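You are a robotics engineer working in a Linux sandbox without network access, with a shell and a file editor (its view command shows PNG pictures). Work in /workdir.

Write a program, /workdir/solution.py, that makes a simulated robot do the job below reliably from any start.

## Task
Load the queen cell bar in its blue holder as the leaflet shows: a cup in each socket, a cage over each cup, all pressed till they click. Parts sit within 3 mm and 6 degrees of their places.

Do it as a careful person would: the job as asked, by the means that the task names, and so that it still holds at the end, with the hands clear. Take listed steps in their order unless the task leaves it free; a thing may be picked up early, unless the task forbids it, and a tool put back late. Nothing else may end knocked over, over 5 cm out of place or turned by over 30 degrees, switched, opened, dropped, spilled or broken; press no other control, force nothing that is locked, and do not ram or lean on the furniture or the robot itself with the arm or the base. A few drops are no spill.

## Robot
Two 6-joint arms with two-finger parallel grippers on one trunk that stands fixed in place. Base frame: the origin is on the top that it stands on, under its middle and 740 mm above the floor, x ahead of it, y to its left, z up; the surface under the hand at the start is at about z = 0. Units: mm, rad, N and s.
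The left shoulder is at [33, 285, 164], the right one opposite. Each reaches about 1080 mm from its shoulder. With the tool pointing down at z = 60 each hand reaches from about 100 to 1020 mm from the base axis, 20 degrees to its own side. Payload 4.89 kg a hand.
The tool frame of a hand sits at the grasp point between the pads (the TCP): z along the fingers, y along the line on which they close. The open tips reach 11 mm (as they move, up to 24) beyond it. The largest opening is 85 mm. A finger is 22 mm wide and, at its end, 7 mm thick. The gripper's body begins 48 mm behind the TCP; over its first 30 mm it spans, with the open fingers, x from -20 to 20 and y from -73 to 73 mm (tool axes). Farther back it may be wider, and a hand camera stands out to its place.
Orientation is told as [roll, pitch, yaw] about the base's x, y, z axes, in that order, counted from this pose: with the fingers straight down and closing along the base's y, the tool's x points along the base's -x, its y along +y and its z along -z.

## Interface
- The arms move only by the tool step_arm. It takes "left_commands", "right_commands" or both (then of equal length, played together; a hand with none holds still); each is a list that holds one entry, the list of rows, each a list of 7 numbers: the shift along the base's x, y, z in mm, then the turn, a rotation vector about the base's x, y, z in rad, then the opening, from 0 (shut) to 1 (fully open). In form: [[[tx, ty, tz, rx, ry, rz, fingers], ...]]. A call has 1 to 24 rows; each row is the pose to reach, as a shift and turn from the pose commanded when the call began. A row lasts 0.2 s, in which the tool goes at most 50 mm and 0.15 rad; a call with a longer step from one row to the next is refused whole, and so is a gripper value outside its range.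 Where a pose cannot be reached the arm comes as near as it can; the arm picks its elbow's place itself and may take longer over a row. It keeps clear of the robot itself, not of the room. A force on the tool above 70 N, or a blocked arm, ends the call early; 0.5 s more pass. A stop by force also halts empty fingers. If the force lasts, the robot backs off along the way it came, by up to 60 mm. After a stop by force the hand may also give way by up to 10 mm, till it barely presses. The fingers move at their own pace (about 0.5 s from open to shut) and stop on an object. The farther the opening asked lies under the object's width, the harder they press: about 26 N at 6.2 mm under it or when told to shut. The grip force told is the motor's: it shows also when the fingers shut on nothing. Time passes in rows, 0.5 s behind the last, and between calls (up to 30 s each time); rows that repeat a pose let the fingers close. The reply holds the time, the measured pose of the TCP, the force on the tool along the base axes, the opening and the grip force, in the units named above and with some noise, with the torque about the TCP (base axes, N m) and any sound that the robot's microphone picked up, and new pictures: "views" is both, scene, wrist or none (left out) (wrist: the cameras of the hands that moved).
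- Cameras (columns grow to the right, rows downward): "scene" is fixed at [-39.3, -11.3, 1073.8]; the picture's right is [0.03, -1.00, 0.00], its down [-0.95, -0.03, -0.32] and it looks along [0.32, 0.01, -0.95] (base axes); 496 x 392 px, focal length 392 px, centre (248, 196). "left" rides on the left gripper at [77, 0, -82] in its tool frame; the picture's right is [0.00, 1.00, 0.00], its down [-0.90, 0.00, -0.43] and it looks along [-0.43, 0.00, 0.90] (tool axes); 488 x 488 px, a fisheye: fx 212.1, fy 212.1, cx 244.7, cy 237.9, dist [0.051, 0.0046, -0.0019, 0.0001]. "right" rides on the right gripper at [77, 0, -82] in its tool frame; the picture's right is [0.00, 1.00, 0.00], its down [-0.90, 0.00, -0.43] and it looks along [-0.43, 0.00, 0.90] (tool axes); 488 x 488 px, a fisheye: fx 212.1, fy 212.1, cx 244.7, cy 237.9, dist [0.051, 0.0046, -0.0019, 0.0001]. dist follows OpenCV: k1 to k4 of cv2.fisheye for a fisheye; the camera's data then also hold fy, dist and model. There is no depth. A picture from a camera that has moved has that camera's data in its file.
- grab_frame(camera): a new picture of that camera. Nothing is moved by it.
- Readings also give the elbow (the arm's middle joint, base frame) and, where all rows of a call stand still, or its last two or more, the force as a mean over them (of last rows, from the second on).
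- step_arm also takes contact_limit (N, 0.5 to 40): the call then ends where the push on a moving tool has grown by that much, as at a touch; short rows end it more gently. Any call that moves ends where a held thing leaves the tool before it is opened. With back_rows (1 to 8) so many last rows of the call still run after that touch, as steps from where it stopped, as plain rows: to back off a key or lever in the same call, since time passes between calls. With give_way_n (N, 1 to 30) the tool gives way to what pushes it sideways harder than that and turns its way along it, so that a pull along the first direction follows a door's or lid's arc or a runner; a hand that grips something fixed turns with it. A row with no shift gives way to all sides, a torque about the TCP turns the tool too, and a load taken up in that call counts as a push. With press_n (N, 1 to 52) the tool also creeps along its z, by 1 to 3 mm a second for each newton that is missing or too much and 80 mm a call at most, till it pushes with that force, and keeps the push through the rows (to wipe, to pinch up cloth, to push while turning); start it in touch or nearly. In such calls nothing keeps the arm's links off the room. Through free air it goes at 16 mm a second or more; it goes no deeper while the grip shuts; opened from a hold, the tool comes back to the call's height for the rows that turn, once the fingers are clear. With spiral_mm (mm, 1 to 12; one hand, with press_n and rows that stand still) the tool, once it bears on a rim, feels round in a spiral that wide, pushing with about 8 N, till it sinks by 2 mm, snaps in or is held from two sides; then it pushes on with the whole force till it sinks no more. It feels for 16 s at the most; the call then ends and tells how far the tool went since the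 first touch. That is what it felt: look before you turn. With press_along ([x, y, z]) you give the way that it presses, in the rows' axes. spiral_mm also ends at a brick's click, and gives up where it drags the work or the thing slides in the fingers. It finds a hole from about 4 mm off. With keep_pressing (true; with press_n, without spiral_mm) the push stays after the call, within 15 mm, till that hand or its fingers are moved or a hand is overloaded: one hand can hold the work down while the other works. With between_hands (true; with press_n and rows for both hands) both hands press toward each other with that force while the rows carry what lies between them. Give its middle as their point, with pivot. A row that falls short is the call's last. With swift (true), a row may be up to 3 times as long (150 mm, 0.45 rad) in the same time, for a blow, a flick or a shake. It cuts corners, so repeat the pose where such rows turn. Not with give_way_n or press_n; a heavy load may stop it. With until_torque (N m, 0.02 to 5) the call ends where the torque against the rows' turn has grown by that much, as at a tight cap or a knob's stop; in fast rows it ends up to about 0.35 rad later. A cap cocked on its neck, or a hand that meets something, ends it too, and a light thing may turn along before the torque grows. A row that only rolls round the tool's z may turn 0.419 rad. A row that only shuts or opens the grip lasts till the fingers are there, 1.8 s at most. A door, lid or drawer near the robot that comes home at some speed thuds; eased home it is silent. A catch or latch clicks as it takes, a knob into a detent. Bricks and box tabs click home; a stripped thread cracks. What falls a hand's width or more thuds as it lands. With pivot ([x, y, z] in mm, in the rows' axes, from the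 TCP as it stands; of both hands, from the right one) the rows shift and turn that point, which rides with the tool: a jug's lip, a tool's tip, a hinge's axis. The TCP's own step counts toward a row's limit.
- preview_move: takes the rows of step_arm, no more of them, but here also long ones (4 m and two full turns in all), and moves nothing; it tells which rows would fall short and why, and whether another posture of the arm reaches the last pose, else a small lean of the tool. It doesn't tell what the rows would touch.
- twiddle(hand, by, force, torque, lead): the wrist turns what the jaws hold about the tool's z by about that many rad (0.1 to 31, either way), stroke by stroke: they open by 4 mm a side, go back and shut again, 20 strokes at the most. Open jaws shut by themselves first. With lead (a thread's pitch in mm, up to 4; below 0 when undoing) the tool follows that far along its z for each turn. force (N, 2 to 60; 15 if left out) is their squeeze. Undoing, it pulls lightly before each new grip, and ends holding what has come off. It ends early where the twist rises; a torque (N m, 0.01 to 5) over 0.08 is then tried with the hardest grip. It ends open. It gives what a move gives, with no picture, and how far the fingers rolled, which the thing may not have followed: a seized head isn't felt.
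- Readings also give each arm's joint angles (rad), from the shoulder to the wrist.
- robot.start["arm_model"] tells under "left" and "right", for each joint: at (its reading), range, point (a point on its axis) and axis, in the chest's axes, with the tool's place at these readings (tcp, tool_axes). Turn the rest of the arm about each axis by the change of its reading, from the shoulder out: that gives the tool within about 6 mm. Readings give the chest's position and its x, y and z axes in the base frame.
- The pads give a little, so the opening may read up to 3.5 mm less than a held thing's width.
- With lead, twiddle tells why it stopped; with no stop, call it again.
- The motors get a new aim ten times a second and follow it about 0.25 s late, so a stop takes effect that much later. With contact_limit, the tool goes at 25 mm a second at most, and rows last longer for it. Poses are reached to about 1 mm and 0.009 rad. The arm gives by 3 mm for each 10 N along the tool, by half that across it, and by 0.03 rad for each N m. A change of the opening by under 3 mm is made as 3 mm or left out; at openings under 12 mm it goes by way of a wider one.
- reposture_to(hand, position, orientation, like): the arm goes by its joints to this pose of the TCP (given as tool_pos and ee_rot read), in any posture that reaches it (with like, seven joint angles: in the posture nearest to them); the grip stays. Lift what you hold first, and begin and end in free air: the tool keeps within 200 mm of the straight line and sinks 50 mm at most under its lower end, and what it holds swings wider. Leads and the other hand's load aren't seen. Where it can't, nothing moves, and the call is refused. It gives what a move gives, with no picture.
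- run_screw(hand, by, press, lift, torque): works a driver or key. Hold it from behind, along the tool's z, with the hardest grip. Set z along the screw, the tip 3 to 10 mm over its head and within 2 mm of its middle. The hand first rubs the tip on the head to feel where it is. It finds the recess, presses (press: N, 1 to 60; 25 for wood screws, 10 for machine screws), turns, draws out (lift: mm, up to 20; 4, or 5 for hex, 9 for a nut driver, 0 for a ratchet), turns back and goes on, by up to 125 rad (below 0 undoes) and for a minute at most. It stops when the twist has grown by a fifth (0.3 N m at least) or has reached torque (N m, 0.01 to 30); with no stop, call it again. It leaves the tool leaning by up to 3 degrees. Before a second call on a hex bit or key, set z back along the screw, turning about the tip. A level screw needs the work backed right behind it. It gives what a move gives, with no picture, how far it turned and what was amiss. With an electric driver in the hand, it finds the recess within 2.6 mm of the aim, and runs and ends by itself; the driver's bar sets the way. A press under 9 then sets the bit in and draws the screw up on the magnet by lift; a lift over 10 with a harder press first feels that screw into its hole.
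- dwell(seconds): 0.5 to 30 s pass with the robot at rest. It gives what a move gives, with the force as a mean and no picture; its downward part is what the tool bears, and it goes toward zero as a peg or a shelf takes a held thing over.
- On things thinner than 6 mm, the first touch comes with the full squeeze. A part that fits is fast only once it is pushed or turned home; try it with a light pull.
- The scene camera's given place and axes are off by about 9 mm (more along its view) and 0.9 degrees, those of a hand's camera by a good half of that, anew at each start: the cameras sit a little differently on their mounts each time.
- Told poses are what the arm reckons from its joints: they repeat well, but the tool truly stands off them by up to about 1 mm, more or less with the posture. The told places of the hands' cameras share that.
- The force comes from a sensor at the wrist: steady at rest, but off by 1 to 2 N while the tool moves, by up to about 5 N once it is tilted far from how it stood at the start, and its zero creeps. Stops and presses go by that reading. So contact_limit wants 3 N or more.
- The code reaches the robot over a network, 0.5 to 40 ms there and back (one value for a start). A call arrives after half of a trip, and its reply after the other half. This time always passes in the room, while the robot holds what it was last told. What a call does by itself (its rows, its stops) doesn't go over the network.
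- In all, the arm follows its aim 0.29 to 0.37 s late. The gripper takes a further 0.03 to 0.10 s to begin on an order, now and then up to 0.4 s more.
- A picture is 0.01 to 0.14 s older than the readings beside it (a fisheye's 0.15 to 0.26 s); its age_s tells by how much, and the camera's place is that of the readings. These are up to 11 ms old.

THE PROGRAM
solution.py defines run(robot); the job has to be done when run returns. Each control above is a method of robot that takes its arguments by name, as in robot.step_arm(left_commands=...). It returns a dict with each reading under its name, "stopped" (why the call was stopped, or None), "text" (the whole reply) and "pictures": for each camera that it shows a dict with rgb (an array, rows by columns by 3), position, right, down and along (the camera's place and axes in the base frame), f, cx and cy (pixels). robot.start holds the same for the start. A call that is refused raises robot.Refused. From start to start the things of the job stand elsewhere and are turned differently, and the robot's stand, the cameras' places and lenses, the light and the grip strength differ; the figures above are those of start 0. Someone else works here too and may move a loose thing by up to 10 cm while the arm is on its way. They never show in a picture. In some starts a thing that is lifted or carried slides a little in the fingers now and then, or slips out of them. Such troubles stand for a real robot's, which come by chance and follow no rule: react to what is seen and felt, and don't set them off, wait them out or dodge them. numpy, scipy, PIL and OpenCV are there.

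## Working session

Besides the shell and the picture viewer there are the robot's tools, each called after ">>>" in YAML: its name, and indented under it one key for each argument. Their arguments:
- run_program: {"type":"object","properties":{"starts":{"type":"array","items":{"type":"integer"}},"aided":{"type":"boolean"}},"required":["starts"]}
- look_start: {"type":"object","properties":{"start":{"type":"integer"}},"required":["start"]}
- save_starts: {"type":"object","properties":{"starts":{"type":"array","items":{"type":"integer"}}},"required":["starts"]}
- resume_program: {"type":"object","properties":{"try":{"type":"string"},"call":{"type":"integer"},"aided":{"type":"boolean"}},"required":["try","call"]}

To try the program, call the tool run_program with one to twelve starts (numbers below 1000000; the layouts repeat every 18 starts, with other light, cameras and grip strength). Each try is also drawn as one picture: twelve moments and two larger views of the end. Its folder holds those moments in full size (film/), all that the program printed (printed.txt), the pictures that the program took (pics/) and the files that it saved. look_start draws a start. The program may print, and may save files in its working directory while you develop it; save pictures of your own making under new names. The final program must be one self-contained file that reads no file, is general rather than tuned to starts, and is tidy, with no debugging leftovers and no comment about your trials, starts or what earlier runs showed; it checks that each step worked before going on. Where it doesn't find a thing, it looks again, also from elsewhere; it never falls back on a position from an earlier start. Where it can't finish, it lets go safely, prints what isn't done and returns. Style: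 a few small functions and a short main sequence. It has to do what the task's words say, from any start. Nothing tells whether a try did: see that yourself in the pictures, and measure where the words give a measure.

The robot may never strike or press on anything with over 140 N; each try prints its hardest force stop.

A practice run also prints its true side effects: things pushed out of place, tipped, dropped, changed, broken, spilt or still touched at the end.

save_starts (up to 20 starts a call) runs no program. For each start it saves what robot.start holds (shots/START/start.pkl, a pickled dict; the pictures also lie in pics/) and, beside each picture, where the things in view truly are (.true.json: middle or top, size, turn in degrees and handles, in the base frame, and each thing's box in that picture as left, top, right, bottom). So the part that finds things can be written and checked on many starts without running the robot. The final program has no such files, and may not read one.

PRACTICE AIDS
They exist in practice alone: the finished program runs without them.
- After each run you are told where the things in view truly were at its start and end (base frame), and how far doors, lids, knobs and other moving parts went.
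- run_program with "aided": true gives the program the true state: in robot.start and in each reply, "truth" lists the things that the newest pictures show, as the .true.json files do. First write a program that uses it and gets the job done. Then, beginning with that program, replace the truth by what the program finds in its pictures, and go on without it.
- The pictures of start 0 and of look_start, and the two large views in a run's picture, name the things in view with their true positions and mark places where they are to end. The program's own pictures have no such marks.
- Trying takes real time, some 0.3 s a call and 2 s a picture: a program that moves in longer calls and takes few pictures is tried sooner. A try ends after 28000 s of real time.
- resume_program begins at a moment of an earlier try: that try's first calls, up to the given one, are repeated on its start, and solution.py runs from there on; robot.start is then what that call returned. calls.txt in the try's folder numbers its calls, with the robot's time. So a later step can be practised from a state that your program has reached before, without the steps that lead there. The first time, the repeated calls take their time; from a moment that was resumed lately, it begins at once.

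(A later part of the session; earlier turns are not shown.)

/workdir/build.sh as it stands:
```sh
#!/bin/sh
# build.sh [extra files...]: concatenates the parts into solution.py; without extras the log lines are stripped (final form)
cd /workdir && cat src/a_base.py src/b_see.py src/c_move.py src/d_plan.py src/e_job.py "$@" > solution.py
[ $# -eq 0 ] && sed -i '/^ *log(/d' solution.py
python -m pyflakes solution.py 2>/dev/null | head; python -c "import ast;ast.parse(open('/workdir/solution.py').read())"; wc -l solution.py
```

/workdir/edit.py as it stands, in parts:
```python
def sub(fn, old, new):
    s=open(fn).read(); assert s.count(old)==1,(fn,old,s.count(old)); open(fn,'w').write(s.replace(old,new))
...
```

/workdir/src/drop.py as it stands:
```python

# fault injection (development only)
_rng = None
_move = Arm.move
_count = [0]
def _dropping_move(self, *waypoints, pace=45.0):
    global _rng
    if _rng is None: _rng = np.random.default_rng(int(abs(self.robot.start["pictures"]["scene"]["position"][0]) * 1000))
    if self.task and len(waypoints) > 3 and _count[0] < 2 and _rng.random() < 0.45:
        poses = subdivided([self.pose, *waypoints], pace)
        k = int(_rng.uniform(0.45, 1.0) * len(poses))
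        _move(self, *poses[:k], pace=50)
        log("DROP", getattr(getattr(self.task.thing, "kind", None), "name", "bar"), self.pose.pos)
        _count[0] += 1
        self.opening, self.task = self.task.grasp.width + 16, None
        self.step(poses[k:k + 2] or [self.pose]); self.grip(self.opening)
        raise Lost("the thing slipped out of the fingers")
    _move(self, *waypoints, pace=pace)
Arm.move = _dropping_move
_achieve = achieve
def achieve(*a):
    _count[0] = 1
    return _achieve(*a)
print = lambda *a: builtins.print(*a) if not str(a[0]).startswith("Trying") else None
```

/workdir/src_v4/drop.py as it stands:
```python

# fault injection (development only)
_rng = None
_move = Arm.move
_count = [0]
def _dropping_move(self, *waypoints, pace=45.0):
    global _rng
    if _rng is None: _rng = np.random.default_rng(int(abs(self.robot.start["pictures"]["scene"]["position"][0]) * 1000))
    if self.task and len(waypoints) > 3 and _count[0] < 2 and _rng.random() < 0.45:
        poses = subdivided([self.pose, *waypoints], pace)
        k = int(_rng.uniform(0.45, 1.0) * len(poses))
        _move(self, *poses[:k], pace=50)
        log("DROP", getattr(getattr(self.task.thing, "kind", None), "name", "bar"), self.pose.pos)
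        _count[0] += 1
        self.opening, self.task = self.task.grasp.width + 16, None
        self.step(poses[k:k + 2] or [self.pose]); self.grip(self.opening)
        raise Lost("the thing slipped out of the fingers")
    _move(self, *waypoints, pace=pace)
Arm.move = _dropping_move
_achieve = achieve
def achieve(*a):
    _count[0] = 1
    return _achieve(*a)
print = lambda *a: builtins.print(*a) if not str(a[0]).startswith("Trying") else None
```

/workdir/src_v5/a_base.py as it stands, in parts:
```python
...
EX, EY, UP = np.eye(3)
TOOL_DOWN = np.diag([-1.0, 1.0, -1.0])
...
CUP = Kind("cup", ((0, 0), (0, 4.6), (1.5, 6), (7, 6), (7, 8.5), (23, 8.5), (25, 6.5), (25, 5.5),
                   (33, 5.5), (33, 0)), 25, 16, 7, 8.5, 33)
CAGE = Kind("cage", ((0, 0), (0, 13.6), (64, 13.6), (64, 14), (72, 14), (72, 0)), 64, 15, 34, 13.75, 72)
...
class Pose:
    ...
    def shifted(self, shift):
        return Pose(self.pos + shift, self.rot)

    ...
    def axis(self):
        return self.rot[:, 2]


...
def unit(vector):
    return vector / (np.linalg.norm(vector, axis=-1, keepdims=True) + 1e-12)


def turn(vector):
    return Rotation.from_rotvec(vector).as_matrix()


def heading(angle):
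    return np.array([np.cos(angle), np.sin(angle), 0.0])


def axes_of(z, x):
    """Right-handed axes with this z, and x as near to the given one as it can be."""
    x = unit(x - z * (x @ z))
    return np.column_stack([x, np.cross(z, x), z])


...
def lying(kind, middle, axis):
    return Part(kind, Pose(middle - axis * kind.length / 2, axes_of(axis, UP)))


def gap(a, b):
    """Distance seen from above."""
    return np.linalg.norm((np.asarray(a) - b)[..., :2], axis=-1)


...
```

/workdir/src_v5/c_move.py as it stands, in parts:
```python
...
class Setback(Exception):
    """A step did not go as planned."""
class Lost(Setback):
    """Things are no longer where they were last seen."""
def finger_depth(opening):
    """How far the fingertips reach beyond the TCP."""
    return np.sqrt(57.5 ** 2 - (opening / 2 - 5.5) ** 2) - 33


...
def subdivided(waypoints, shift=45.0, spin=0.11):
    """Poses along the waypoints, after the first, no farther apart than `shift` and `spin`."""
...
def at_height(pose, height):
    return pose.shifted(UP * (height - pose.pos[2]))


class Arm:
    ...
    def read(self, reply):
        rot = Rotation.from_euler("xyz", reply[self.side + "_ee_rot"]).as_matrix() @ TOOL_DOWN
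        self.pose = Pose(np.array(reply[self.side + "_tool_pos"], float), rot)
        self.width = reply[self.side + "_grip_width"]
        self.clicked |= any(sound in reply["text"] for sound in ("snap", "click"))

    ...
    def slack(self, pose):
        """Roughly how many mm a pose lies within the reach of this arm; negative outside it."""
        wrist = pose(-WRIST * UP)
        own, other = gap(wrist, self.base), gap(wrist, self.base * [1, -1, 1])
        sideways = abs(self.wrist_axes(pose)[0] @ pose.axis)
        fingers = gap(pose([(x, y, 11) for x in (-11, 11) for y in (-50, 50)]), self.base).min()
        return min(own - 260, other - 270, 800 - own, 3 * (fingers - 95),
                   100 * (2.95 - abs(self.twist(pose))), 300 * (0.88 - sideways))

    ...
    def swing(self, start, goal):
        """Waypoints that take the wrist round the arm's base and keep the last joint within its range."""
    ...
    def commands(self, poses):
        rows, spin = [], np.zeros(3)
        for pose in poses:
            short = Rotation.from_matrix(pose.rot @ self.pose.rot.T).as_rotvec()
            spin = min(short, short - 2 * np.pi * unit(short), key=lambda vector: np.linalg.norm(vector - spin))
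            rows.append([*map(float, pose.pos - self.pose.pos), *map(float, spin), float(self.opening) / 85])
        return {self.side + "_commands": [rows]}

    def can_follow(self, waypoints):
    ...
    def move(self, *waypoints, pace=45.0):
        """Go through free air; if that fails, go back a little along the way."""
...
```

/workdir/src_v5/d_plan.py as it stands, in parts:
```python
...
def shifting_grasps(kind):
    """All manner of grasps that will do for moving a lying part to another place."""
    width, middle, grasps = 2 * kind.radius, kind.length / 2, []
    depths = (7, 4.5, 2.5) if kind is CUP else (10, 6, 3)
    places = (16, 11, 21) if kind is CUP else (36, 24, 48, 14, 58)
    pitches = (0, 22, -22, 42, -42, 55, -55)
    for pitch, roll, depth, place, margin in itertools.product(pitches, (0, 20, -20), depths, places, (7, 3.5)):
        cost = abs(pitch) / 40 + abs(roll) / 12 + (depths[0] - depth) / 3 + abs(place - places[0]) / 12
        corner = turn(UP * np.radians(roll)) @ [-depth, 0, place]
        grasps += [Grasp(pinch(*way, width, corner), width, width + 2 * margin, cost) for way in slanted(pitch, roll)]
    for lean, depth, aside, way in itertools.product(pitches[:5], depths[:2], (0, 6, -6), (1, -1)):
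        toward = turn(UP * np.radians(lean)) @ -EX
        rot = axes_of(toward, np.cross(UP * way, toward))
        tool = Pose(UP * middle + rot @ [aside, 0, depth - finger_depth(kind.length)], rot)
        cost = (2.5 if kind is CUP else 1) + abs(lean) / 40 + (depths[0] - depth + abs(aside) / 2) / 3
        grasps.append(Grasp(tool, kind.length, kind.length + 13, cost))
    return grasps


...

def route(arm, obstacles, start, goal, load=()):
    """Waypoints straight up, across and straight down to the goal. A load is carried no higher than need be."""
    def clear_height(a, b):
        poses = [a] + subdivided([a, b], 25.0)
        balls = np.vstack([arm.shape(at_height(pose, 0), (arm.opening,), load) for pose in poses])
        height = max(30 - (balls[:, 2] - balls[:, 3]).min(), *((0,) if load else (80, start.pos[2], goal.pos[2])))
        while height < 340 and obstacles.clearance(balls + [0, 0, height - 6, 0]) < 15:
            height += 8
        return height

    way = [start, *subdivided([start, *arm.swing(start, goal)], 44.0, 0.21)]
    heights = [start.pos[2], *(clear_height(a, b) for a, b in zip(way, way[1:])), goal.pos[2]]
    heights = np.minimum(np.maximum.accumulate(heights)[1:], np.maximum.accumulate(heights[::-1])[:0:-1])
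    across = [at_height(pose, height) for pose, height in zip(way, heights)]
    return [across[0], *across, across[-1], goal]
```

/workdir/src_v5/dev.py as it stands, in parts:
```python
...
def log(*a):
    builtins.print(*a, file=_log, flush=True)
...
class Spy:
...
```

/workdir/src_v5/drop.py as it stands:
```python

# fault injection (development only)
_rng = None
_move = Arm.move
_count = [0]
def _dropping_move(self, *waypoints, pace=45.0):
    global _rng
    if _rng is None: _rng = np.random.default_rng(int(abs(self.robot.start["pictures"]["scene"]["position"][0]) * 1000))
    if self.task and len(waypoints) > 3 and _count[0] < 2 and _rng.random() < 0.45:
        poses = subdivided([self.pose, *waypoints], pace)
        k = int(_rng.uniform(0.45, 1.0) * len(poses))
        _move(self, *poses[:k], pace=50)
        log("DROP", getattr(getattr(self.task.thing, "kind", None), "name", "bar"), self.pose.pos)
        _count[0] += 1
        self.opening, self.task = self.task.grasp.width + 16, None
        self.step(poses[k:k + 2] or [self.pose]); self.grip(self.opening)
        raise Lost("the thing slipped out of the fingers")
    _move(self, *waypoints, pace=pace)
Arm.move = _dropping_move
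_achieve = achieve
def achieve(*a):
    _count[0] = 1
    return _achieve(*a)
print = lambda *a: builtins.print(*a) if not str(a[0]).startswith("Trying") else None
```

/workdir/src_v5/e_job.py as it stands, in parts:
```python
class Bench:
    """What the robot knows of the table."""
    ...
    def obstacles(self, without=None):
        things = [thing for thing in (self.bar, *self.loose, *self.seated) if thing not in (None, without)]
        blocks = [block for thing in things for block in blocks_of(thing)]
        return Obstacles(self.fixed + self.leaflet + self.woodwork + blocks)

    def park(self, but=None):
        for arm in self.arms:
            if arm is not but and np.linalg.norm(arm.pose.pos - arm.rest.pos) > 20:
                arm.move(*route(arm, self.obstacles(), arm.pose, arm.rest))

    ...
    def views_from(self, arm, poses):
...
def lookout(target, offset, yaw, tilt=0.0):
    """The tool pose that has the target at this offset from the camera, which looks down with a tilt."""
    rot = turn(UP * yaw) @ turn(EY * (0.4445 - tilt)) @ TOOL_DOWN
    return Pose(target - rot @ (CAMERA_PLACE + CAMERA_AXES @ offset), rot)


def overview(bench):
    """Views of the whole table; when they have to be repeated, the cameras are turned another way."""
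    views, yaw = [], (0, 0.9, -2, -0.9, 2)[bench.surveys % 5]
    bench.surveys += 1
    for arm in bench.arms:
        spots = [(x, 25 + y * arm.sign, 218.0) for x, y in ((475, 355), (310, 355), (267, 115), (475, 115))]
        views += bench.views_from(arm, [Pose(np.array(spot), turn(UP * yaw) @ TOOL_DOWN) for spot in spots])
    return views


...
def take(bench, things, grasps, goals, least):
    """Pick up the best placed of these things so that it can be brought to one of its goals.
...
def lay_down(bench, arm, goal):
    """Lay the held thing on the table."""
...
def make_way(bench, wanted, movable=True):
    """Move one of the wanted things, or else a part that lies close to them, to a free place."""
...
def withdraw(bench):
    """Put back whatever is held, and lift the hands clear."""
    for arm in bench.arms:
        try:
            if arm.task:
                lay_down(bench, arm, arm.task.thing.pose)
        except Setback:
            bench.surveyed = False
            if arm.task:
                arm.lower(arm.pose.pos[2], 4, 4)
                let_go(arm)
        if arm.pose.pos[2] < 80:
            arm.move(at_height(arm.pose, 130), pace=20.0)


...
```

>>> run_program:
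  starts: [0]

```text
start 0: the program ran to its end; ended at 12 s after 194 calls; force stops 0; side effects: none; picture: runs/028_start0/film.png
truly, at the start (base frame, mm): cell bar middle [156.0, 237.0, 12.0], turned 88.0 degrees; queen cell cup middle [326.0, 260.0, 9.0], turned -59.0 degrees; roller cage middle [209.0, 130.0, 14.0], turned -30.0 degrees; queen cell cup middle [430.0, 204.0, 9.0], turned 94.0 degrees; roller cage middle [169.0, -257.0, 14.0], turned -124.0 degrees; queen cell cup middle [300.0, 105.0, 21.0], turned -46.0 degrees; roller cage middle [167.0, 38.0, 14.0], turned -125.0 degrees; queen cell cup middle [293.0, 476.0, 9.0], turned 130.0 degrees; roller cage middle [438.0, -222.0, 14.0], turned 58.0 degrees; queen cell cup middle [415.0, 297.0, 9.0], turned -29.0 degrees; roller cage middle [173.0, -364.0, 14.0], turned -123.0 degrees; cell bar leaflet middle [579.0, 96.0, 133.0], turned -93.0 degrees; cage rack middle [272.0, -208.0, 11.0], turned -108.0 degrees; cup rack middle [340.0, 355.0, 10.0], turned -90.0 degrees
truly, at the end (base frame, mm): cell bar middle [156.0, 237.0, 12.0], turned 88.0 degrees; queen cell cup middle [326.0, 260.0, 9.0], turned -59.0 degrees; roller cage middle [209.0, 130.0, 14.0], turned -30.0 degrees; queen cell cup middle [430.0, 204.0, 9.0], turned 94.0 degrees; roller cage middle [169.0, -257.0, 14.0], turned -124.0 degrees; queen cell cup middle [300.0, 105.0, 21.0], turned -46.0 degrees; roller cage middle [167.0, 38.0, 14.0], turned -125.0 degrees; queen cell cup middle [293.0, 476.0, 9.0], turned 130.0 degrees; roller cage middle [438.0, -222.0, 14.0], turned 58.0 degrees; queen cell cup middle [415.0, 297.0, 9.0], turned -29.0 degrees; roller cage middle [173.0, -364.0, 14.0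], turned -123.0 degrees; cup rack middle [340.0, 355.0, 10.0], turned -90.0 degrees; frame bottom bar middle [370.0, 675.0, 25.0], turned -90.0 degrees; frame top bar middle [310.0, 675.0, 30.0], turned -90.0 degrees; bar rest middle [340.0, 675.0, 10.0], turned -90.0 degrees
```

```bash
cd /workdir && cat runs/028_start0/probe.txt; cp final_v5.py solution.py
```

```text
cage 20 89 --9/93 --3/96 --13/91 --7/94  | --7/93 -0/96 --9/93 --2/96  | --5/94 -3/97 --5/94 -4/97  | --3/94 -7/98 -0/95 -10/99 
cage 20 94 --0/98 -2/101 --2/96 -1/99  | -5/98 -13/101 -3/98 -11/101  | -8/99 -16/102 -8/99 -17/102  | -10/99 -20/103 -13/100 -23/104 
cage 20 100 -6/104 -8/107 -4/102 -7/105  | -21/104 -29/107 -19/104 -27/107  | -23/105 -32/108 -24/105 -33/108  | -26/105 +35/109 -29/106 +39/110 
cage 87 89 --9/93 --3/96 --13/91 --7/94  | --7/93 -0/96 --9/93 --2/96  | --5/94 -3/97 --5/94 -4/97  | --3/94 -7/98 -0/95 -10/99 
cage 87 94 --0/98 -2/101 --2/96 -1/99  | -5/98 -13/101 -3/98 -11/101  | -8/99 -16/102 -8/99 -17/102  | -10/99 -20/103 -13/100 -23/104 
cage 87 100 -6/104 -8/107 -4/102 -7/105  | -21/104 -29/107 -19/104 -27/107  | -23/105 -32/108 -24/105 -33/108  | -26/105 -35/109 -29/106 +39/110 
cup 20 84 --3/95 --1/97 --10/92 --6/94  | -1/97 -6/99 --4/95 -1/97  | -5/98 -11/100 -2/97 -9/99  | -10/99 -15/101 -9/99 -16/102 
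cup 20 92 -5/103 -7/105 -2/100 -4/102  | -21/105 -27/107 -16/103 -22/105  | -26/106 -32/108 -23/105 -30/107  | -30/107 +36/109 -30/107 +37/110 
cup 20 100 -13/111 -15/113 -10/108 -12/110  | -38/113 -40/115 -36/111 -38/113  | +47/114 +53/116 -44/113 +51/115  | +52/115 +58/117 +51/115 +59/118 
cup 87 84 --3/95 --1/97 --10/92 --6/94  | -1/97 -6/99 --4/95 -1/97  | -5/98 -11/100 -2/97 -9/99  | -10/99 -15/101 -9/99 -16/102 
cup 87 92 -5/103 -7/105 -2/100 -4/102  | -21/105 -27/107 -16/103 -22/105  | -26/106 -32/108 -23/105 -30/107  | -30/107 +36/109 -30/107 +37/110 
cup 87 100 -13/111 -15/113 -10/108 -12/110  | -38/113 -40/115 -36/111 -38/113  | -47/114 +53/116 -44/113 +51/115  | +52/115 +58/117 +51/115 +59/118 
```

```bash
cd /workdir && cat > src/probe.py <<'E'

def run(robot):
    bench = Bench(robot); arm = bench.arms[0]; obst = bench.obstacles()
    bench.park()
    out = open("probe.txt", "w")
    az = 60
    out_dir = heading(np.radians(az))
    def tool_at(r, z, lean, opening, roll, skew=0):
        toward = -UP * np.cos(np.radians(lean)) - heading(np.radians(az + skew)) * np.sin(np.radians(lean))
        rot = axes_of(toward, UP) @ turn(UP * np.radians(roll))
        return Pose(arm.base + r * out_dir + UP * z - toward * finger_depth(opening), rot)
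    for opening in (0, 40, 85):
      for z in (14, 28):
        for roll in (0, 90):
            if roll and opening: continue
            row = []
            for lean in (45, 55, 66, 76):
                lo, hi = 70, 134
                arm.opening = opening
                while hi - lo > 2:
                    r = (lo + hi) / 2
                    if arm.can_follow(route(arm, obst, arm.pose, tool_at(r, z, lean, opening, roll))): hi = r
                    else: lo = r
                row.append(hi)
            builtins.print("opening", opening, "z", z, "roll", roll, "least tip r", row, file=out, flush=True)
    arm.opening = 85
    w = route(arm, obst, arm.pose, tool_at(90, 14, 55, 85, 0))
    builtins.print(robot.preview_move(**arm.commands(w))["text"], file=out, flush=True)
import builtins
E
./build.sh src/probe.py
```

```text
1369 solution.py
```

>>> run_program:
  starts: [0]
  aided: true

```text
start 0: the program ran to its end; ended at 11 s after 163 calls; force stops 0; side effects: none; picture: runs/029_start0/film.png
truly, at the start (base frame, mm): cell bar middle [156.0, 237.0, 12.0], turned 88.0 degrees; queen cell cup middle [326.0, 260.0, 9.0], turned -59.0 degrees; roller cage middle [209.0, 130.0, 14.0], turned -30.0 degrees; queen cell cup middle [430.0, 204.0, 9.0], turned 94.0 degrees; roller cage middle [169.0, -257.0, 14.0], turned -124.0 degrees; queen cell cup middle [300.0, 105.0, 21.0], turned -46.0 degrees; roller cage middle [167.0, 38.0, 14.0], turned -125.0 degrees; queen cell cup middle [293.0, 476.0, 9.0], turned 130.0 degrees; roller cage middle [438.0, -222.0, 14.0], turned 58.0 degrees; queen cell cup middle [415.0, 297.0, 9.0], turned -29.0 degrees; roller cage middle [173.0, -364.0, 14.0], turned -123.0 degrees;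 cell bar leaflet middle [579.0, 96.0, 133.0], turned -93.0 degrees; cage rack middle [272.0, -208.0, 11.0], turned -108.0 degrees; cup rack middle [340.0, 355.0, 10.0], turned -90.0 degrees
truly, at the end (base frame, mm): cell bar middle [156.0, 237.0, 12.0], turned 88.0 degrees; queen cell cup middle [326.0, 260.0, 9.0], turned -59.0 degrees; roller cage middle [209.0, 130.0, 14.0], turned -30.0 degrees; queen cell cup middle [430.0, 204.0, 9.0], turned 94.0 degrees; roller cage middle [169.0, -257.0, 14.0], turned -124.0 degrees; queen cell cup middle [300.0, 105.0, 21.0], turned -46.0 degrees; roller cage middle [167.0, 38.0, 14.0], turned -125.0 degrees; queen cell cup middle [293.0, 476.0, 9.0], turned 130.0 degrees; roller cage middle [438.0, -222.0, 14.0], turned 58.0 degrees; queen cell cup middle [415.0, 297.0, 9.0], turned -29.0 degrees; roller cage middle [173.0, -364.0, 14.0], turned -123.0 degrees; cup rack middle [340.0, 355.0, 10.0], turned -90.0 degrees; frame bottom bar middle [370.0, 675.0, 25.0], turned -90.0 degrees; frame top bar middle [310.0, 675.0, 30.0], turned -90.0 degrees; bar rest middle [340.0, 675.0, 10.0], turned -90.0 degrees
```

```bash
cd /workdir && cat runs/029_start0/probe.txt; cp final_v5.py solution.py
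```

```text
opening 0 z 14 roll 0 least tip r [108.0, 98.0, 88.0, 82.0]
opening 0 z 14 roll 90 least tip r [130.0, 122.0, 112.0, 104.0]
opening 0 z 28 roll 0 least tip r [108.0, 98.0, 88.0, 82.0]
opening 0 z 28 roll 90 least tip r [130.0, 120.0, 110.0, 102.0]
opening 40 z 14 roll 0 least tip r [110.0, 98.0, 90.0, 82.0]
opening 40 z 28 roll 0 least tip r [110.0, 98.0, 90.0, 82.0]
opening 85 z 14 roll 0 least tip r [118.0, 108.0, 100.0, 94.0]
opening 85 z 28 roll 0 least tip r [118.0, 108.0, 100.0, 94.0]
right hand would fall short: row 18 (row 18: the arm would meet the robot's body; short by 183.0 mm and 0.0 rad; another posture of the arm reaches the last pose)
```

```bash
cd /workdir && cat > src/probe.py <<'E'

def run(robot):
    bench = Bench(robot); arm = bench.arms[0]; obst = bench.obstacles()
    bench.park()
    out = open("probe.txt", "w")
    def tool_at(az, r, z, lean, roll, skew=0):
        toward = -UP * np.cos(np.radians(lean)) - heading(np.radians(az + skew)) * np.sin(np.radians(lean))
        rot = axes_of(toward, UP) @ turn(UP * np.radians(roll))
        return Pose(arm.base + r * heading(np.radians(az)) + UP * z, rot)
    arm.opening = 85
    for az in (0, 60):
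      for roll in (0, 180):
        for lean in (55, 66):
            row = []
            for skew in (-30, -15, 0, 15, 30):
                lo, hi = 70, 134
                while hi - lo > 2:
                    r = (lo + hi) / 2
                    t = tool_at(az, r, 18, lean, roll, skew)
                    if arm.can_follow(route(arm, obst, arm.pose, tool_at(az, 150, 18, lean, roll, skew)) + [t]): hi = r
                    else: lo = r
                row.append(hi)
            builtins.print("az", az, "roll", roll, "lean", lean, "least TCP r by skew", row, file=out, flush=True)
    for r in (112, 104, 96, 88, 70, 40):
        w = route(arm, obst, arm.pose, tool_at(60, 150, 18, 55, 0)) + [tool_at(60, r, 18, 55, 0)]
        builtins.print(r, robot.preview_move(**arm.commands(w))["text"], file=out, flush=True)
import builtins
E
./build.sh src/probe.py
```

```text
1367 solution.py
```

>>> run_program:
  starts: [0]
  aided: true

```text
start 0: the program ran to its end; ended at 13 s after 208 calls; force stops 0; side effects: none; picture: runs/030_start0/film.png
truly, at the start (base frame, mm): cell bar middle [156.0, 237.0, 12.0], turned 88.0 degrees; queen cell cup middle [326.0, 260.0, 9.0], turned -59.0 degrees; roller cage middle [209.0, 130.0, 14.0], turned -30.0 degrees; queen cell cup middle [430.0, 204.0, 9.0], turned 94.0 degrees; roller cage middle [169.0, -257.0, 14.0], turned -124.0 degrees; queen cell cup middle [300.0, 105.0, 21.0], turned -46.0 degrees; roller cage middle [167.0, 38.0, 14.0], turned -125.0 degrees; queen cell cup middle [293.0, 476.0, 9.0], turned 130.0 degrees; roller cage middle [438.0, -222.0, 14.0], turned 58.0 degrees; queen cell cup middle [415.0, 297.0, 9.0], turned -29.0 degrees; roller cage middle [173.0, -364.0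, 14.0], turned -123.0 degrees; cell bar leaflet middle [579.0, 96.0, 133.0], turned -93.0 degrees; cage rack middle [272.0, -208.0, 11.0], turned -108.0 degrees; cup rack middle [340.0, 355.0, 10.0], turned -90.0 degrees
truly, at the end (base frame, mm): cell bar middle [156.0, 237.0, 12.0], turned 88.0 degrees; queen cell cup middle [326.0, 260.0, 9.0], turned -59.0 degrees; roller cage middle [209.0, 130.0, 14.0], turned -30.0 degrees; queen cell cup middle [430.0, 204.0, 9.0], turned 94.0 degrees; roller cage middle [169.0, -257.0, 14.0], turned -124.0 degrees; queen cell cup middle [300.0, 105.0, 21.0], turned -46.0 degrees; roller cage middle [167.0, 38.0, 14.0], turned -125.0 degrees; queen cell cup middle [293.0, 476.0, 9.0], turned 130.0 degrees; roller cage middle [438.0, -222.0, 14.0], turned 58.0 degrees; queen cell cup middle [415.0, 297.0, 9.0], turned -29.0 degrees; roller cage middle [173.0, -364.0, 14.0], turned -123.0 degrees; cup rack middle [340.0, 355.0, 10.0], turned -90.0 degrees; frame bottom bar middle [370.0, 675.0, 25.0], turned -90.0 degrees; frame top bar middle [310.0, 675.0, 30.0], turned -90.0 degrees; bar rest middle [340.0, 675.0, 10.0], turned -90.0 degrees
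```

```bash
cd /workdir && cat runs/030_start0/probe.txt; cp final_v5.py solution.py
```

```text
az 0 roll 0 lean 55 least TCP r by skew [112.0, 98.0, 84.0, 90.0, 102.0]
az 0 roll 0 lean 66 least TCP r by skew [108.0, 94.0, 82.0, 86.0, 100.0]
az 0 roll 180 lean 55 least TCP r by skew [112.0, 98.0, 84.0, 90.0, 102.0]
az 0 roll 180 lean 66 least TCP r by skew [108.0, 94.0, 82.0, 86.0, 100.0]
az 60 roll 0 lean 55 least TCP r by skew [110.0, 96.0, 82.0, 92.0, 104.0]
az 60 roll 0 lean 66 least TCP r by skew [106.0, 92.0, 80.0, 88.0, 102.0]
az 60 roll 180 lean 55 least TCP r by skew [110.0, 96.0, 82.0, 92.0, 104.0]
az 60 roll 180 lean 66 least TCP r by skew [106.0, 92.0, 80.0, 88.0, 102.0]
112 every row is in reach
104 every row is in reach
96 every row is in reach
88 every row is in reach
70 right hand would fall short: row 19 (row 19: the arm would meet the robot's body; short by 15.0 mm and 0.0 rad; no clear posture reaches the last pose from here; it does with the tool turned by [-0.454, 0.262, 0.0] rad about the base axes)
40 right hand would fall short: row 19 (row 19: the arm would meet the robot's body; short by 44.0 mm and 0.0 rad; no clear posture reaches the last pose from here)
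```

```bash
cd /workdir; grep -n "DROP\|SETBACK\|MISSED\|FALSE\|^move\|^step\|seated" runs/021_start131/log.txt | cut -c1-170 | sed -n 1,60p; cat runs/021_start131/printed.txt | tail -3; grep -n "log(" src/*.py | grep -v "dev.py\|drop.py\|askew"
```

```text
30:move right 11.0 [301.77  12.53  22.04] tool [-0.03  0.35 -0.94] [ 0.08 -0.93 -0.35] to [ 234.29 -103.25    9.5 ] [-0.32  0.19 -0.93] 31.0
34:move right 11.0 [302.09  13.75  21.54] tool [-0.03  0.35 -0.94] [ 0.08 -0.93 -0.35] to [ 234.29 -103.25    9.5 ] [-0.32  0.19 -0.93] 31.0
39:move left 12.0 [136.  40.  12.] tool [ 0.  0. -1.] [0.05 1.   0.  ] to [340.03  39.71  22.  ] [-0. -0. -1.] 54
43:move left 11.9 [135.82  41.18  11.99] tool [ 0.  0. -1.] [0.06 1.   0.  ] to [340.03  39.71  22.  ] [-0. -0. -1.] 54
53:move right 11.4 [220.  -95.    9.5] tool [ 0.56 -0.32 -0.77] [-0.66  0.38 -0.64] to [340.18 -50.28  38.03] [-0.38 -0.66 -0.64] 31.0
57:move right 9.9 [222.22 -93.61   8.5 ] tool [ 0.56 -0.32 -0.77] [-0.66  0.38 -0.64] to [340.18 -50.28  38.03] [-0.38 -0.66 -0.64] 31.0
61:DROP cup [254.8 -48.4  76.3]
62:SETBACK the thing slipped out of the fingers
85:move right 10.1 [467.86 243.42   8.5 ] tool [ 0.47  0.25 -0.85] [-0.75 -0.4  -0.53] to [340.18 -50.28  38.03] [-0.15 -0.84 -0.53] 31.0
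89:move right 10.1 [467.18 244.43   8.5 ] tool [ 0.46  0.26 -0.85] [-0.74 -0.42 -0.53] to [340.18 -50.28  38.03] [-0.15 -0.84 -0.53] 31.0
102:move left 10.0 [185.05 251.07   8.5 ] tool [-0.37  0.53 -0.77] [-0.44  0.63  0.64] to [340.1   -5.28  38.02] [ 0.72 -0.26 -0.64] 31.0
107:move left 10.0 [185.38 251.73   8.5 ] tool [-0.37  0.53 -0.77] [-0.44  0.63  0.64] to [340.1   -5.28  38.02] [ 0.72 -0.26 -0.64] 31.0
111:DROP cup [320.8  13.9 102.5]
112:SETBACK the thing slipped out of the fingers
130:MISSED queen cell cup [331.0, 13.0, 51.0] tilt 0 holder [ -9.07 -26.71  50.99] shots 36
134:move right 10.0 [ 175.64 -114.18    8.5 ] tool [-0.54 -0.34 -0.77] [-0.65 -0.41  0.64] to [340.1   -5.28  38.02] [ 0.72  0.26 -0.64] 31.0
138:move right 10.0 [ 176.05 -112.9     8.5 ] tool [-0.54 -0.35 -0.77] [-0.64 -0.42  0.64] to [340.1   -5.28  38.02] [ 0.72  0.26 -0.64] 31.0
166:move left 7.7 [252.23 268.53   8.5 ] tool [-0.27 -0.46 -0.85] [ 0.43  0.73 -0.53] to [340.03  39.72  38.  ] [-0.42 -0.74 -0.53] 25.0
171:move left 7.0 [251.7  268.17   8.5 ] tool [-0.3  -0.57 -0.77] [ 0.36  0.68 -0.64] to [340.03  39.72  38.  ] [-0.59 -0.49 -0.64] 25.0
175:DROP cup [344.5 127.7  97.8]
176:SETBACK the thing slipped out of the fingers
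194:MISSED queen cell cup [223.0, 353.0, 9.0] tilt 90 holder [-116.5   313.49    9.09] shots 48
195:FALSE cup [218.61 346.03   8.5 ] shots 48
205:move left 9.0 [263.03  -7.63   8.5 ] tool [-0.37 -0.21 -0.91] [ 0.79  0.44 -0.42] to [340.03  39.72  38.  ] [-0.45 -0.79 -0.42] 31.0
209:move left 9.0 [263.29  -8.14   8.5 ] tool [-0.37 -0.21 -0.91] [ 0.79  0.44 -0.42] to [340.03  39.72  38.  ] [-0.45 -0.79 -0.42] 31.0
228:move left 8.4 [218.61 346.03   8.5 ] tool [ 0.35  0.74 -0.57] [0.24 0.52 0.82] to [339.95  84.72  37.98] [-0.1  -0.57 -0.82] 31.0
244:SETBACK on a closer look there is no room for the fingers
257:move right 11.2 [426.99 -48.34   8.5 ] tool [-0. -0. -1.] [-0.95 -0.33  0.  ] to [468.25 100.71   9.5 ] [ 0.  0. -1.] 31.0
262:move right 11.2 [426.83 -48.68   8.5 ] tool [ 0.  0. -1.] [-0.94 -0.33 -0.  ] to [468.25 100.71   9.5 ] [ 0.  0. -1.] 31.0
267:move left 12.0 [460.  115.    9.5] tool [ 0.32 -0.56 -0.77] [-0.38  0.66 -0.64] to [339.95  84.72  37.98] [-0.59 -0.49 -0.64] 31.0
271:move left 10.5 [459.76 115.05   8.5 ] tool [ 0.32 -0.56 -0.77] [-0.38  0.66 -0.64] to [339.95  84.72  37.98] [-0.59 -0.49 -0.64] 31.0
275:DROP cup [379.9  93.5  99. ]
276:SETBACK the thing slipped out of the fingers
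302:move right 11.2 [418.04  71.79   8.5 ] tool [-0. -0. -1.] [-0.68 -0.73  0.  ] to [468.25 145.71   9.5 ] [ 0.  0. -1.] 31.0
306:move right 11.2 [418.08  72.46   8.5 ] tool [ 0.  0. -1.] [-0.69 -0.72 -0.  ] to [468.25 145.71   9.5 ] [ 0.  0. -1.] 31.0
311:move left 11.9 [460.  160.    9.5] tool [ 0.32 -0.56 -0.77] [-0.38  0.66 -0.64] to [339.95  84.72  37.98] [-0.59 -0.49 -0.64] 31.0
315:move left 10.4 [461.11 159.69   8.5 ] tool [ 0.32 -0.56 -0.77] [-0.39  0.66 -0.64] to [339.95  84.72  37.98] [-0.59 -0.49 -0.64] 31.0
340:move left 6.2 [222.41 351.97   8.5 ] tool [-0.34  0.17 -0.93] [-0.83  0.41  0.37] to [190.71 151.75   9.5 ] [-0.19  0.32 -0.93] 46
344:move left 6.2 [222.95 352.3    8.5 ] tool [-0.33  0.17 -0.93] [-0.83  0.42  0.37] to [190.71 151.75   9.5 ] [-0.19  0.32 -0.93] 46
348:DROP cup [205.  158.2  57.5]
349:SETBACK the thing slipped out of the fingers
365:move left 9.9 [204.56 158.66   8.5 ] tool [-0.57 -0.29 -0.77] [ 0.68  0.35 -0.64] to [339.88 129.72  37.97] [-0.59 -0.49 -0.64] 31.0
369:move left 9.9 [204.58 159.     8.5 ] tool [-0.57 -0.3  -0.77] [ 0.68  0.35 -0.64] to [339.88 129.72  37.97] [-0.59 -0.49 -0.64] 31.0
382:move left 10.4 [ 465.25 -272.8    13.75] tool [ 0.49  0.21 -0.85] [-0.78 -0.34 -0.53] to [339.88 129.72  36.97] [-0.15  0.83 -0.53] 41.5
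387:move left 10.2 [ 464.61 -273.86   13.75] tool [ 0.49  0.21 -0.85] [-0.78 -0.34 -0.53] to [339.88 129.72  36.97] [-0.15  0.83 -0.53] 41.5
401:move right 7.2 [ 232.89 -305.66   13.75] tool [ 0.16 -0.5  -0.85] [ 0.26 -0.81  0.53] to [339.95  84.72  36.98] [ 0.42  0.73 -0.53] 41.5
406:move right 7.2 [ 233.12 -304.75   13.75] tool [ 0.16 -0.5  -0.85] [ 0.26 -0.81  0.53] to [339.95  84.72  36.98] [ 0.42  0.73 -0.53] 41.5
420:move right 11.2 [ 227.41 -248.9    13.75] tool [-0.62  0.18 -0.77] [-0.74  0.21  0.64] to [340.03  39.72  37.  ] [ 0.59  0.49 -0.64] 41.5
424:move right 11.2 [ 228.   -249.73   13.75] tool [-0.61  0.19 -0.77] [-0.73  0.22  0.64] to [340.03  39.72  37.  ] [ 0.59  0.49 -0.64] 41.5
428:DROP cage [300.2 -96.3 149.2]
430:SETBACK the thing slipped out of the fingers
446:move right 12.0 [459.29 -99.2   13.75] tool [ 0.  0. -1.] [-0.51 -0.86 -0.  ] to [478.    68.82  14.75] [ 0.  0. -1.] 41.5
451:move right 12.0 [459.05 -98.72  13.75] tool [-0. -0. -1.] [-0.52 -0.86  0.  ] to [478.    68.82  14.75] [ 0.  0. -1.] 41.5
456:move left 11.5 [460.   100.    14.75] tool [ 0.32 -0.56 -0.77] [-0.38  0.66 -0.64] to [340.03  39.72  37.  ] [ 0.13  0.75 -0.64] 41.5
460:move left 11.5 [462.4  100.68  13.75] tool [ 0.32 -0.56 -0.77] [-0.38  0.66 -0.64] to [340.03  39.72  37.  ] [ 0.13  0.75 -0.64] 41.5
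474:move right 12.0 [ 459.18 -212.64   13.75] tool [ 0.  0. -1.] [-1. -0. -0.] to [ 460.   -341.     14.75] [ 0.  0. -1.] 41.5
479:move right 12.0 [ 459.25 -212.19   13.75] tool [-0. -0. -1.] [-1. -0.  0.] to [ 460.   -341.     14.75] [ 0.  0. -1.] 41.5
484:move right 11.6 [ 460.   -305.     14.75] tool [-0.   -0.64 -0.77] [ 0.    0.77 -0.64] to [340.1   -5.28  37.02] [-0.59  0.49 -0.64] 41.5
488:move right 11.6 [ 457.92 -305.49   13.75] tool [-0.   -0.64 -0.77] [ 0.    0.77 -0.64] to [340.1   -5.28  37.02] [-0.59  0.49 -0.64] 41.5
492:DROP cage [362.1 -86.9 167.2]
Not done: cage 5
src/b_see.py:359:    log("bar", bar.pose.pos, bar.pose.rot[:, 1], match)
src/e_job.py:50:                log("   part", part.kind.name, part.middle, part.pose.axis, round(match, 2))
src/e_job.py:94:    log("calibrated", arm.side, pose.pos, arm.mount, match)
src/e_job.py:122:    log("surveyed", len(bench.loose), "bar", bar.pose.pos, "leaflet", leaflet and leaflet.pos, [(b.pose.pos[:2], b.top) for b in bench.woodwork if b.top != 22])
src/e_job.py:173:            log("move", arm.side, round(move.merit, 1), move.thing.middle, "tool", pick.axis, pick.rot[:, 0], "to", move.goal.pos, place.axis, move.grasp.opening)
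src/e_job.py:209:    log("  at grasp", arm.pose(tip) - tool(tip))
src/e_job.py:211:    log("  gripped", arm.width)
src/e_job.py:256:        log("  down", arm.pose(move.foot) - move.goal.pos)
src/e_job.py:271:        log("  top", arm.pose(tip) - top, arm.clicked)
src/e_job.py:401:            log("SETBACK", setback)
src/e_job.py:413:        log("DONE", steps[0][0])
src/x1.py:3:def log(*a): pass
```

```bash
cd /workdir && cat edit.py && diff -rq src src_v5; python3 - <<'E'
exec(open('edit.py').read())
sub(C,"3 * (fingers - 95),","3 * (fingers - 84),")
sub(D,"itertools.product(pitches[:5], depths[:2], (0, 6, -6), (1, -1))","itertools.product(pitches, depths[:2], (0, 6, -6), (1, -1))")
sub(D,'''def route(arm, obstacles, start, goal, load=()):''','''def way_out(arm, pose):
    """The pose itself, followed by waypoints that lead out from under the arm's shoulder if it lies there."""
    outward, raised = (pose.pos - arm.base) * [1, 1, 0], at_height(pose, max(pose.pos[2], 55))
    return [pose] if np.linalg.norm(outward) > 135 else [pose, raised, raised.shifted(unit(outward) * 140 - outward)]


def route(arm, obstacles, start, goal, load=()):''')
sub(D,'''    way = [start, *subdivided([start, *arm.swing(start, goal)], 44.0, 0.21)]
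''','''    leaving, arriving = way_out(arm, start), way_out(arm, goal)[::-1]
    start, goal = leaving[-1], arriving[0]
    way = [start, *subdivided([start, *arm.swing(start, goal)], 44.0, 0.21)]
''')
sub(D,"    return [across[0], *across, across[-1], goal]","    return [*leaving[1:], across[0], *across, across[-1], *arriving]")
sub(E,"            arm.move(at_height(arm.pose, 130), pace=20.0)","            way = way_out(arm, arm.pose)\n            arm.move(*way[1:], at_height(way[-1], 130), pace=20.0)")
sub(E,'''        views += bench.views_from(arm, [Pose(np.array(spot), turn(UP * yaw) @ TOOL_DOWN) for spot in spots])
''','''        poses = [Pose(np.array(spot), turn(UP * yaw) @ TOOL_DOWN) for spot in spots]
        poses += [lookout(arm.base + 95 * heading(angle), np.array([0, -90, 260]), angle)
                  for angle in arm.sign * np.radians([-75, 0]) if bench.surveys > 1]
        views += bench.views_from(arm, poses)
''')
sub(E,"when they have to be repeated, the cameras are turned another way.","repeated ones are turned another way and take in the arms' feet.")
E
diff src/e_job.py src_v5/e_job.py; sed -n 1,60p src/e_job.py | grep -n "def \|log" 
```

```text
def sub(fn, old, new):
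    s=open(fn).read(); assert s.count(old)==1,(fn,old,s.count(old)); open(fn,'w').write(s.replace(old,new))
def between(fn,a,b,new):
    s=open(fn).read(); i=s.index(a); j=s.index(b,i) if b else len(s); open(fn,'w').write(s[:i]+new+s[j:])
A,B,C,D,E=('src/%s.py'%n for n in('a_base','b_see','c_move','d_plan','e_job'))
Only in src: probe.py
71c71
<     """Views of the whole table; repeated ones are turned another way and take in the arms' feet."""
---
>     """Views of the whole table; when they have to be repeated, the cameras are turned another way."""
76,79c76
<         poses = [Pose(np.array(spot), turn(UP * yaw) @ TOOL_DOWN) for spot in spots]
<         poses += [lookout(arm.base + 95 * heading(angle), np.array([0, -90, 260]), angle)
<                   for angle in arm.sign * np.radians([-75, 0]) if bench.surveys > 1]
<         views += bench.views_from(arm, poses)
---
>         views += bench.views_from(arm, [Pose(np.array(spot), turn(UP * yaw) @ TOOL_DOWN) for spot in spots])
388,389c385
<             way = way_out(arm, arm.pose)
<             arm.move(*way[1:], at_height(way[-1], 130), pace=20.0)
---
>             arm.move(at_height(arm.pose, 130), pace=20.0)
6:    def __init__(self, robot):
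14:    def obstacles(self, without=None):
19:    def park(self, but=None):
24:    def travel(self, arm, goal):
29:    def views_from(self, arm, poses):
38:    def masks(self, part, eye):
43:    def update_parts(self, views):
50:                log("   part", part.kind.name, part.middle, part.pose.axis, round(match, 2))
56:    def on_table(self, part):
```

```bash
cd /workdir && cat > src/probe.py <<'E'

def run(robot):
    robot = Spy(robot); bench = Bench(robot)
    rng = np.random.default_rng(int(abs(robot.start["pictures"]["scene"]["position"][0]) * 1000))
    achieve(bench, lambda b: True)
    result = []
    for n in range(4):
        arm = bench.arms[n % 2]
        kind = CAGE if n < 3 else CUP
        def put(bench):
            az = -arm.sign * np.radians(rng.uniform(10, 100)); r = rng.uniform(91, 102) if kind is CAGE else rng.uniform(98, 110)
            skew = np.radians(rng.uniform(-1, 1) * (r - 90))
            goals = [lying(kind, arm.base + r * heading(az) + UP * (kind.radius + 1), way * heading(az + np.pi / 2 + skew)).pose for way in (1, -1)]
            grasps = [g for g in shifting_grasps(kind) if g.width == kind.length and abs(g.tool.axis[0]) < 0.7]
            log("PUT", kind.name, arm.side, np.degrees(az), r)
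            move = take(bench, [p for p in bench.loose if p.kind is kind], lambda p: grasps, lambda p: goals, -1)
            if not move: raise Setback("cannot put")
            try: lay_down(bench, move.arm, move.goal); bench.loose.pop()
            except Setback as e:
                log("put", e)
                if move.arm.task: raise
            result.append("%s %s az %.0f r %.0f" % (kind.name, arm.side, np.degrees(az), r))
            return True
        def fetch(bench):
            near = [p for p in bench.loose if gap(p.middle, arm.base) < 135]
            if not near: raise Lost("none in sight")
            make_way(bench, near); return True
        try:
            if achieve(bench, put):
                bench.surveyed = False
                result.append("fetched" if achieve(bench, fetch) else "FAILED")
        except Exception:
            log(traceback.format_exc()); result.append("CRASH")
    builtins.print(*result, sep="; ")
print = lambda *a: None
E
./build.sh src/dev.py src/probe.py
```

```text
1439 solution.py
```

>>> run_program:
  starts: [310,311,312,313]
  aided: true

```text
start 310: the program ran to its end; ended at 196 s after 97 calls; force stops 0; side effects: none; picture: runs/031_start310/film.png
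truly, at the start (base frame, mm): cell bar middle [103.0, -159.0, 12.0], turned -77.0 degrees; queen cell cup middle [250.0, 396.0, 9.0], turned 44.0 degrees; roller cage middle [243.0, -141.0, 14.0], turned 167.0 degrees; queen cell cup middle [466.0, 153.0, 9.0], turned 173.0 degrees; roller cage middle [448.0, -304.0, 14.0], turned 101.0 degrees; queen cell cup middle [422.0, 320.0, 9.0], turned 76.0 degrees; roller cage middle [456.0, -238.0, 14.0], turned 32.0 degrees; queen cell cup middle [214.0, 287.0, 9.0], turned -78.0 degrees; roller cage middle [273.0, -40.0, 14.0], turned 104.0 degrees; queen cell cup middle [423.0, 260.0, 9.0], turned -54.0 degrees; roller cage middle [423.0, 10.0, 14.0], turned 179.0 degrees; cell bar leaflet middle [609.0, 33.0, 133.0], turned -93.0 degrees; cage rack middle [340.0, -225.0, 11.0], turned -90.0 degrees
truly, at the end (base frame, mm): cell bar middle [103.0, -159.0, 12.0], turned -77.0 degrees; queen cell cup middle [250.0, 396.0, 9.0], turned 44.0 degrees; roller cage middle [243.0, -141.0, 14.0], turned 167.0 degrees; queen cell cup middle [466.0, 153.0, 9.0], turned 173.0 degrees; roller cage middle [448.0, -304.0, 14.0], turned 101.0 degrees; queen cell cup middle [422.0, 320.0, 9.0], turned 76.0 degrees; roller cage middle [456.0, -238.0, 14.0], turned 32.0 degrees; queen cell cup middle [212.0, 286.0, 9.0], turned -168.0 degrees; roller cage middle [273.0, -40.0, 14.0], turned 104.0 degrees; queen cell cup middle [423.0, 260.0, 9.0], turned -54.0 degrees; roller cage middle [423.0, 10.0, 14.0], turned 179.0 degrees; cup rack middle [340.0, 305.0, 10.0], turned -90.0 degrees; frame top bar middle [310.0, 625.0, 30.0], turned -90.0 degrees; bar rest middle [340.0, 625.0, 10.0], turned -90.0 degrees; frame bottom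 bar middle [370.0, 625.0, 25.0], turned -90.0 degrees; cage rack middle [340.0, -225.0, 11.0], turned -90.0 degrees

start 311: the program ran to its end; ended at 161 s after 88 calls; force stops 0; side effects: none; picture: runs/031_start311/film.png
truly, at the start (base frame, mm): cell bar middle [136.0, 42.0, 12.0], turned -94.0 degrees; queen cell cup middle [252.0, 269.0, 9.0], turned 62.0 degrees; roller cage middle [459.0, -99.0, 14.0], turned -121.0 degrees; queen cell cup middle [223.0, 353.0, 9.0], turned 63.0 degrees; roller cage middle [228.0, -250.0, 14.0], turned -107.0 degrees; queen cell cup middle [467.0, 244.0, 9.0], turned -150.0 degrees; roller cage middle [465.0, -273.0, 14.0], turned 23.0 degrees; queen cell cup middle [185.0, 252.0, 9.0], turned -55.0 degrees; roller cage middle [233.0, -305.0, 14.0], turned -162.0 degrees; queen cell cup middle [302.0, 13.0, 21.0], turned 95.0 degrees; roller cage middle [459.0, -212.0, 14.0], turned -180.0 degrees; cell bar leaflet middle [599.0, 40.0, 133.0], turned -90.0 degrees
truly, at the end (base frame, mm): cell bar middle [136.0, 42.0, 12.0], turned -94.0 degrees; queen cell cup middle [252.0, 269.0, 9.0], turned 62.0 degrees; roller cage middle [459.0, -99.0, 14.0], turned -121.0 degrees; roller cage middle [228.0, -250.0, 14.0], turned -107.0 degrees; queen cell cup middle [467.0, 244.0, 9.0], turned -150.0 degrees; roller cage middle [465.0, -273.0, 14.0], turned 23.0 degrees; queen cell cup middle [185.0, 252.0, 9.0], turned -55.0 degrees; roller cage middle [233.0, -305.0, 14.0], turned -162.0 degrees; queen cell cup middle [302.0, 13.0, 21.0], turned 95.0 degrees; roller cage middle [459.0, -212.0, 14.0], turned -180.0 degrees; cup rack middle [340.0, 305.0, 10.0], turned -90.0 degrees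; cage rack middle [330.0, -224.0, 11.0], turned -91.0 degrees

start 312: the program ran to its end; ended at 162 s after 85 calls; force stops 0; side effects: none; picture: runs/031_start312/film.png
truly, at the start (base frame, mm): cell bar middle [135.0, -11.0, 12.0], turned 72.0 degrees; queen cell cup middle [409.0, 34.0, 9.0], turned -164.0 degrees; roller cage middle [449.0, 65.0, 14.0], turned -80.0 degrees; queen cell cup middle [391.0, 409.0, 9.0], turned 29.0 degrees; roller cage middle [196.0, -224.0, 14.0], turned -117.0 degrees; queen cell cup middle [156.0, 180.0, 9.0], turned -126.0 degrees; roller cage middle [490.0, -205.0, 14.0], turned 6.0 degrees; queen cell cup middle [435.0, 205.0, 9.0], turned 47.0 degrees; roller cage middle [290.0, 57.0, 26.0], turned 149.0 degrees; queen cell cup middle [417.0, 103.0, 9.0], turned -5.0 degrees; roller cage middle [192.0, 10.0, 14.0], turned 138.0 degrees; cell bar leaflet middle [602.0, 8.0, 133.0], turned -91.0 degrees; cage rack middle [401.0, -274.0, 11.0], turned -62.0 degrees; cup rack middle [340.0, 305.0, 10.0], turned -90.0 degrees
truly, at the end (base frame, mm): cell bar middle [135.0, -11.0, 12.0], turned 72.0 degrees; queen cell cup middle [409.0, 34.0, 9.0], turned -164.0 degrees; roller cage middle [449.0, 65.0, 14.0], turned -80.0 degrees; queen cell cup middle [391.0, 409.0, 9.0], turned 29.0 degrees; roller cage middle [196.0, -224.0, 14.0], turned -117.0 degrees; queen cell cup middle [156.0, 180.0, 9.0], turned -126.0 degrees; roller cage middle [490.0, -205.0, 14.0], turned 6.0 degrees; queen cell cup middle [435.0, 205.0, 9.0], turned 47.0 degrees; roller cage middle [290.0, 57.0, 26.0], turned 149.0 degrees; queen cell cup middle [417.0, 103.0, 9.0], turned -5.0 degrees; roller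 cage middle [192.0, 10.0, 14.0], turned 138.0 degrees; frame bottom bar middle [370.0, 625.0, 25.0], turned -90.0 degrees; frame top bar middle [310.0, 625.0, 30.0], turned -90.0 degrees; bar rest middle [340.0, 625.0, 10.0], turned -90.0 degrees; cup rack middle [340.0, 305.0, 10.0], turned -90.0 degrees; cage rack middle [401.0, -274.0, 11.0], turned -62.0 degrees

start 313: the program ran to its end; ended at 94 s after 57 calls; force stops 0; side effects: none; picture: runs/031_start313/film.png
truly, at the start (base frame, mm): cell bar middle [109.0, 166.0, 12.0], turned -104.0 degrees; queen cell cup middle [286.0, 463.0, 9.0], turned 151.0 degrees; roller cage middle [211.0, 201.0, 14.0], turned 56.0 degrees; queen cell cup middle [208.0, 452.0, 9.0], turned 134.0 degrees; roller cage middle [380.0, 40.0, 14.0], turned 152.0 degrees; queen cell cup middle [457.0, 371.0, 9.0], turned -95.0 degrees; roller cage middle [438.0, -68.0, 14.0], turned -7.0 degrees; queen cell cup middle [292.0, 106.0, 21.0], turned -40.0 degrees; roller cage middle [419.0, -308.0, 14.0], turned 153.0 degrees; queen cell cup middle [404.0, 152.0, 9.0], turned 109.0 degrees; roller cage middle [143.0, -143.0, 14.0], turned 39.0 degrees; cell bar leaflet middle [558.0, 32.0, 133.0], turned -90.0 degrees; cup rack middle [351.0, 336.0, 10.0], turned -124.0 degrees; cage rack middle [353.0, -216.0, 11.0], turned -61.0 degrees
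truly, at the end (base frame, mm): cell bar middle [109.0, 166.0, 12.0], turned -104.0 degrees; queen cell cup middle [286.0, 463.0, 9.0], turned 151.0 degrees; roller cage middle [211.0, 201.0, 14.0], turned 56.0 degrees; queen cell cup middle [208.0, 452.0, 9.0], turned 134.0 degrees; roller cage middle [380.0, 40.0, 14.0], turned 152.0 degrees; queen cell cup middle [457.0, 371.0, 9.0], turned -95.0 degrees; roller cage middle [438.0, -68.0, 14.0], turned -7.0 degrees; queen cell cup middle [292.0, 106.0, 21.0], turned -40.0 degrees; roller cage middle [419.0, -308.0, 14.0], turned 153.0 degrees; queen cell cup middle [404.0, 152.0, 9.0], turned 109.0 degrees; roller cage middle [143.0, -143.0, 14.0], turned 39.0 degrees; cell bar leaflet middle [558.0, 32.0, 133.0], turned -90.0 degrees; cage rack middle [353.0, -216.0, 11.0], turned -61.0 degrees; cup rack middle [351.0, 336.0, 10.0], turned -124.0 degrees; frame bottom bar middle [320.0, 675.0, 25.0], turned -90.0 degrees; frame top bar middle [260.0, 675.0, 30.0], turned -90.0 degrees
```

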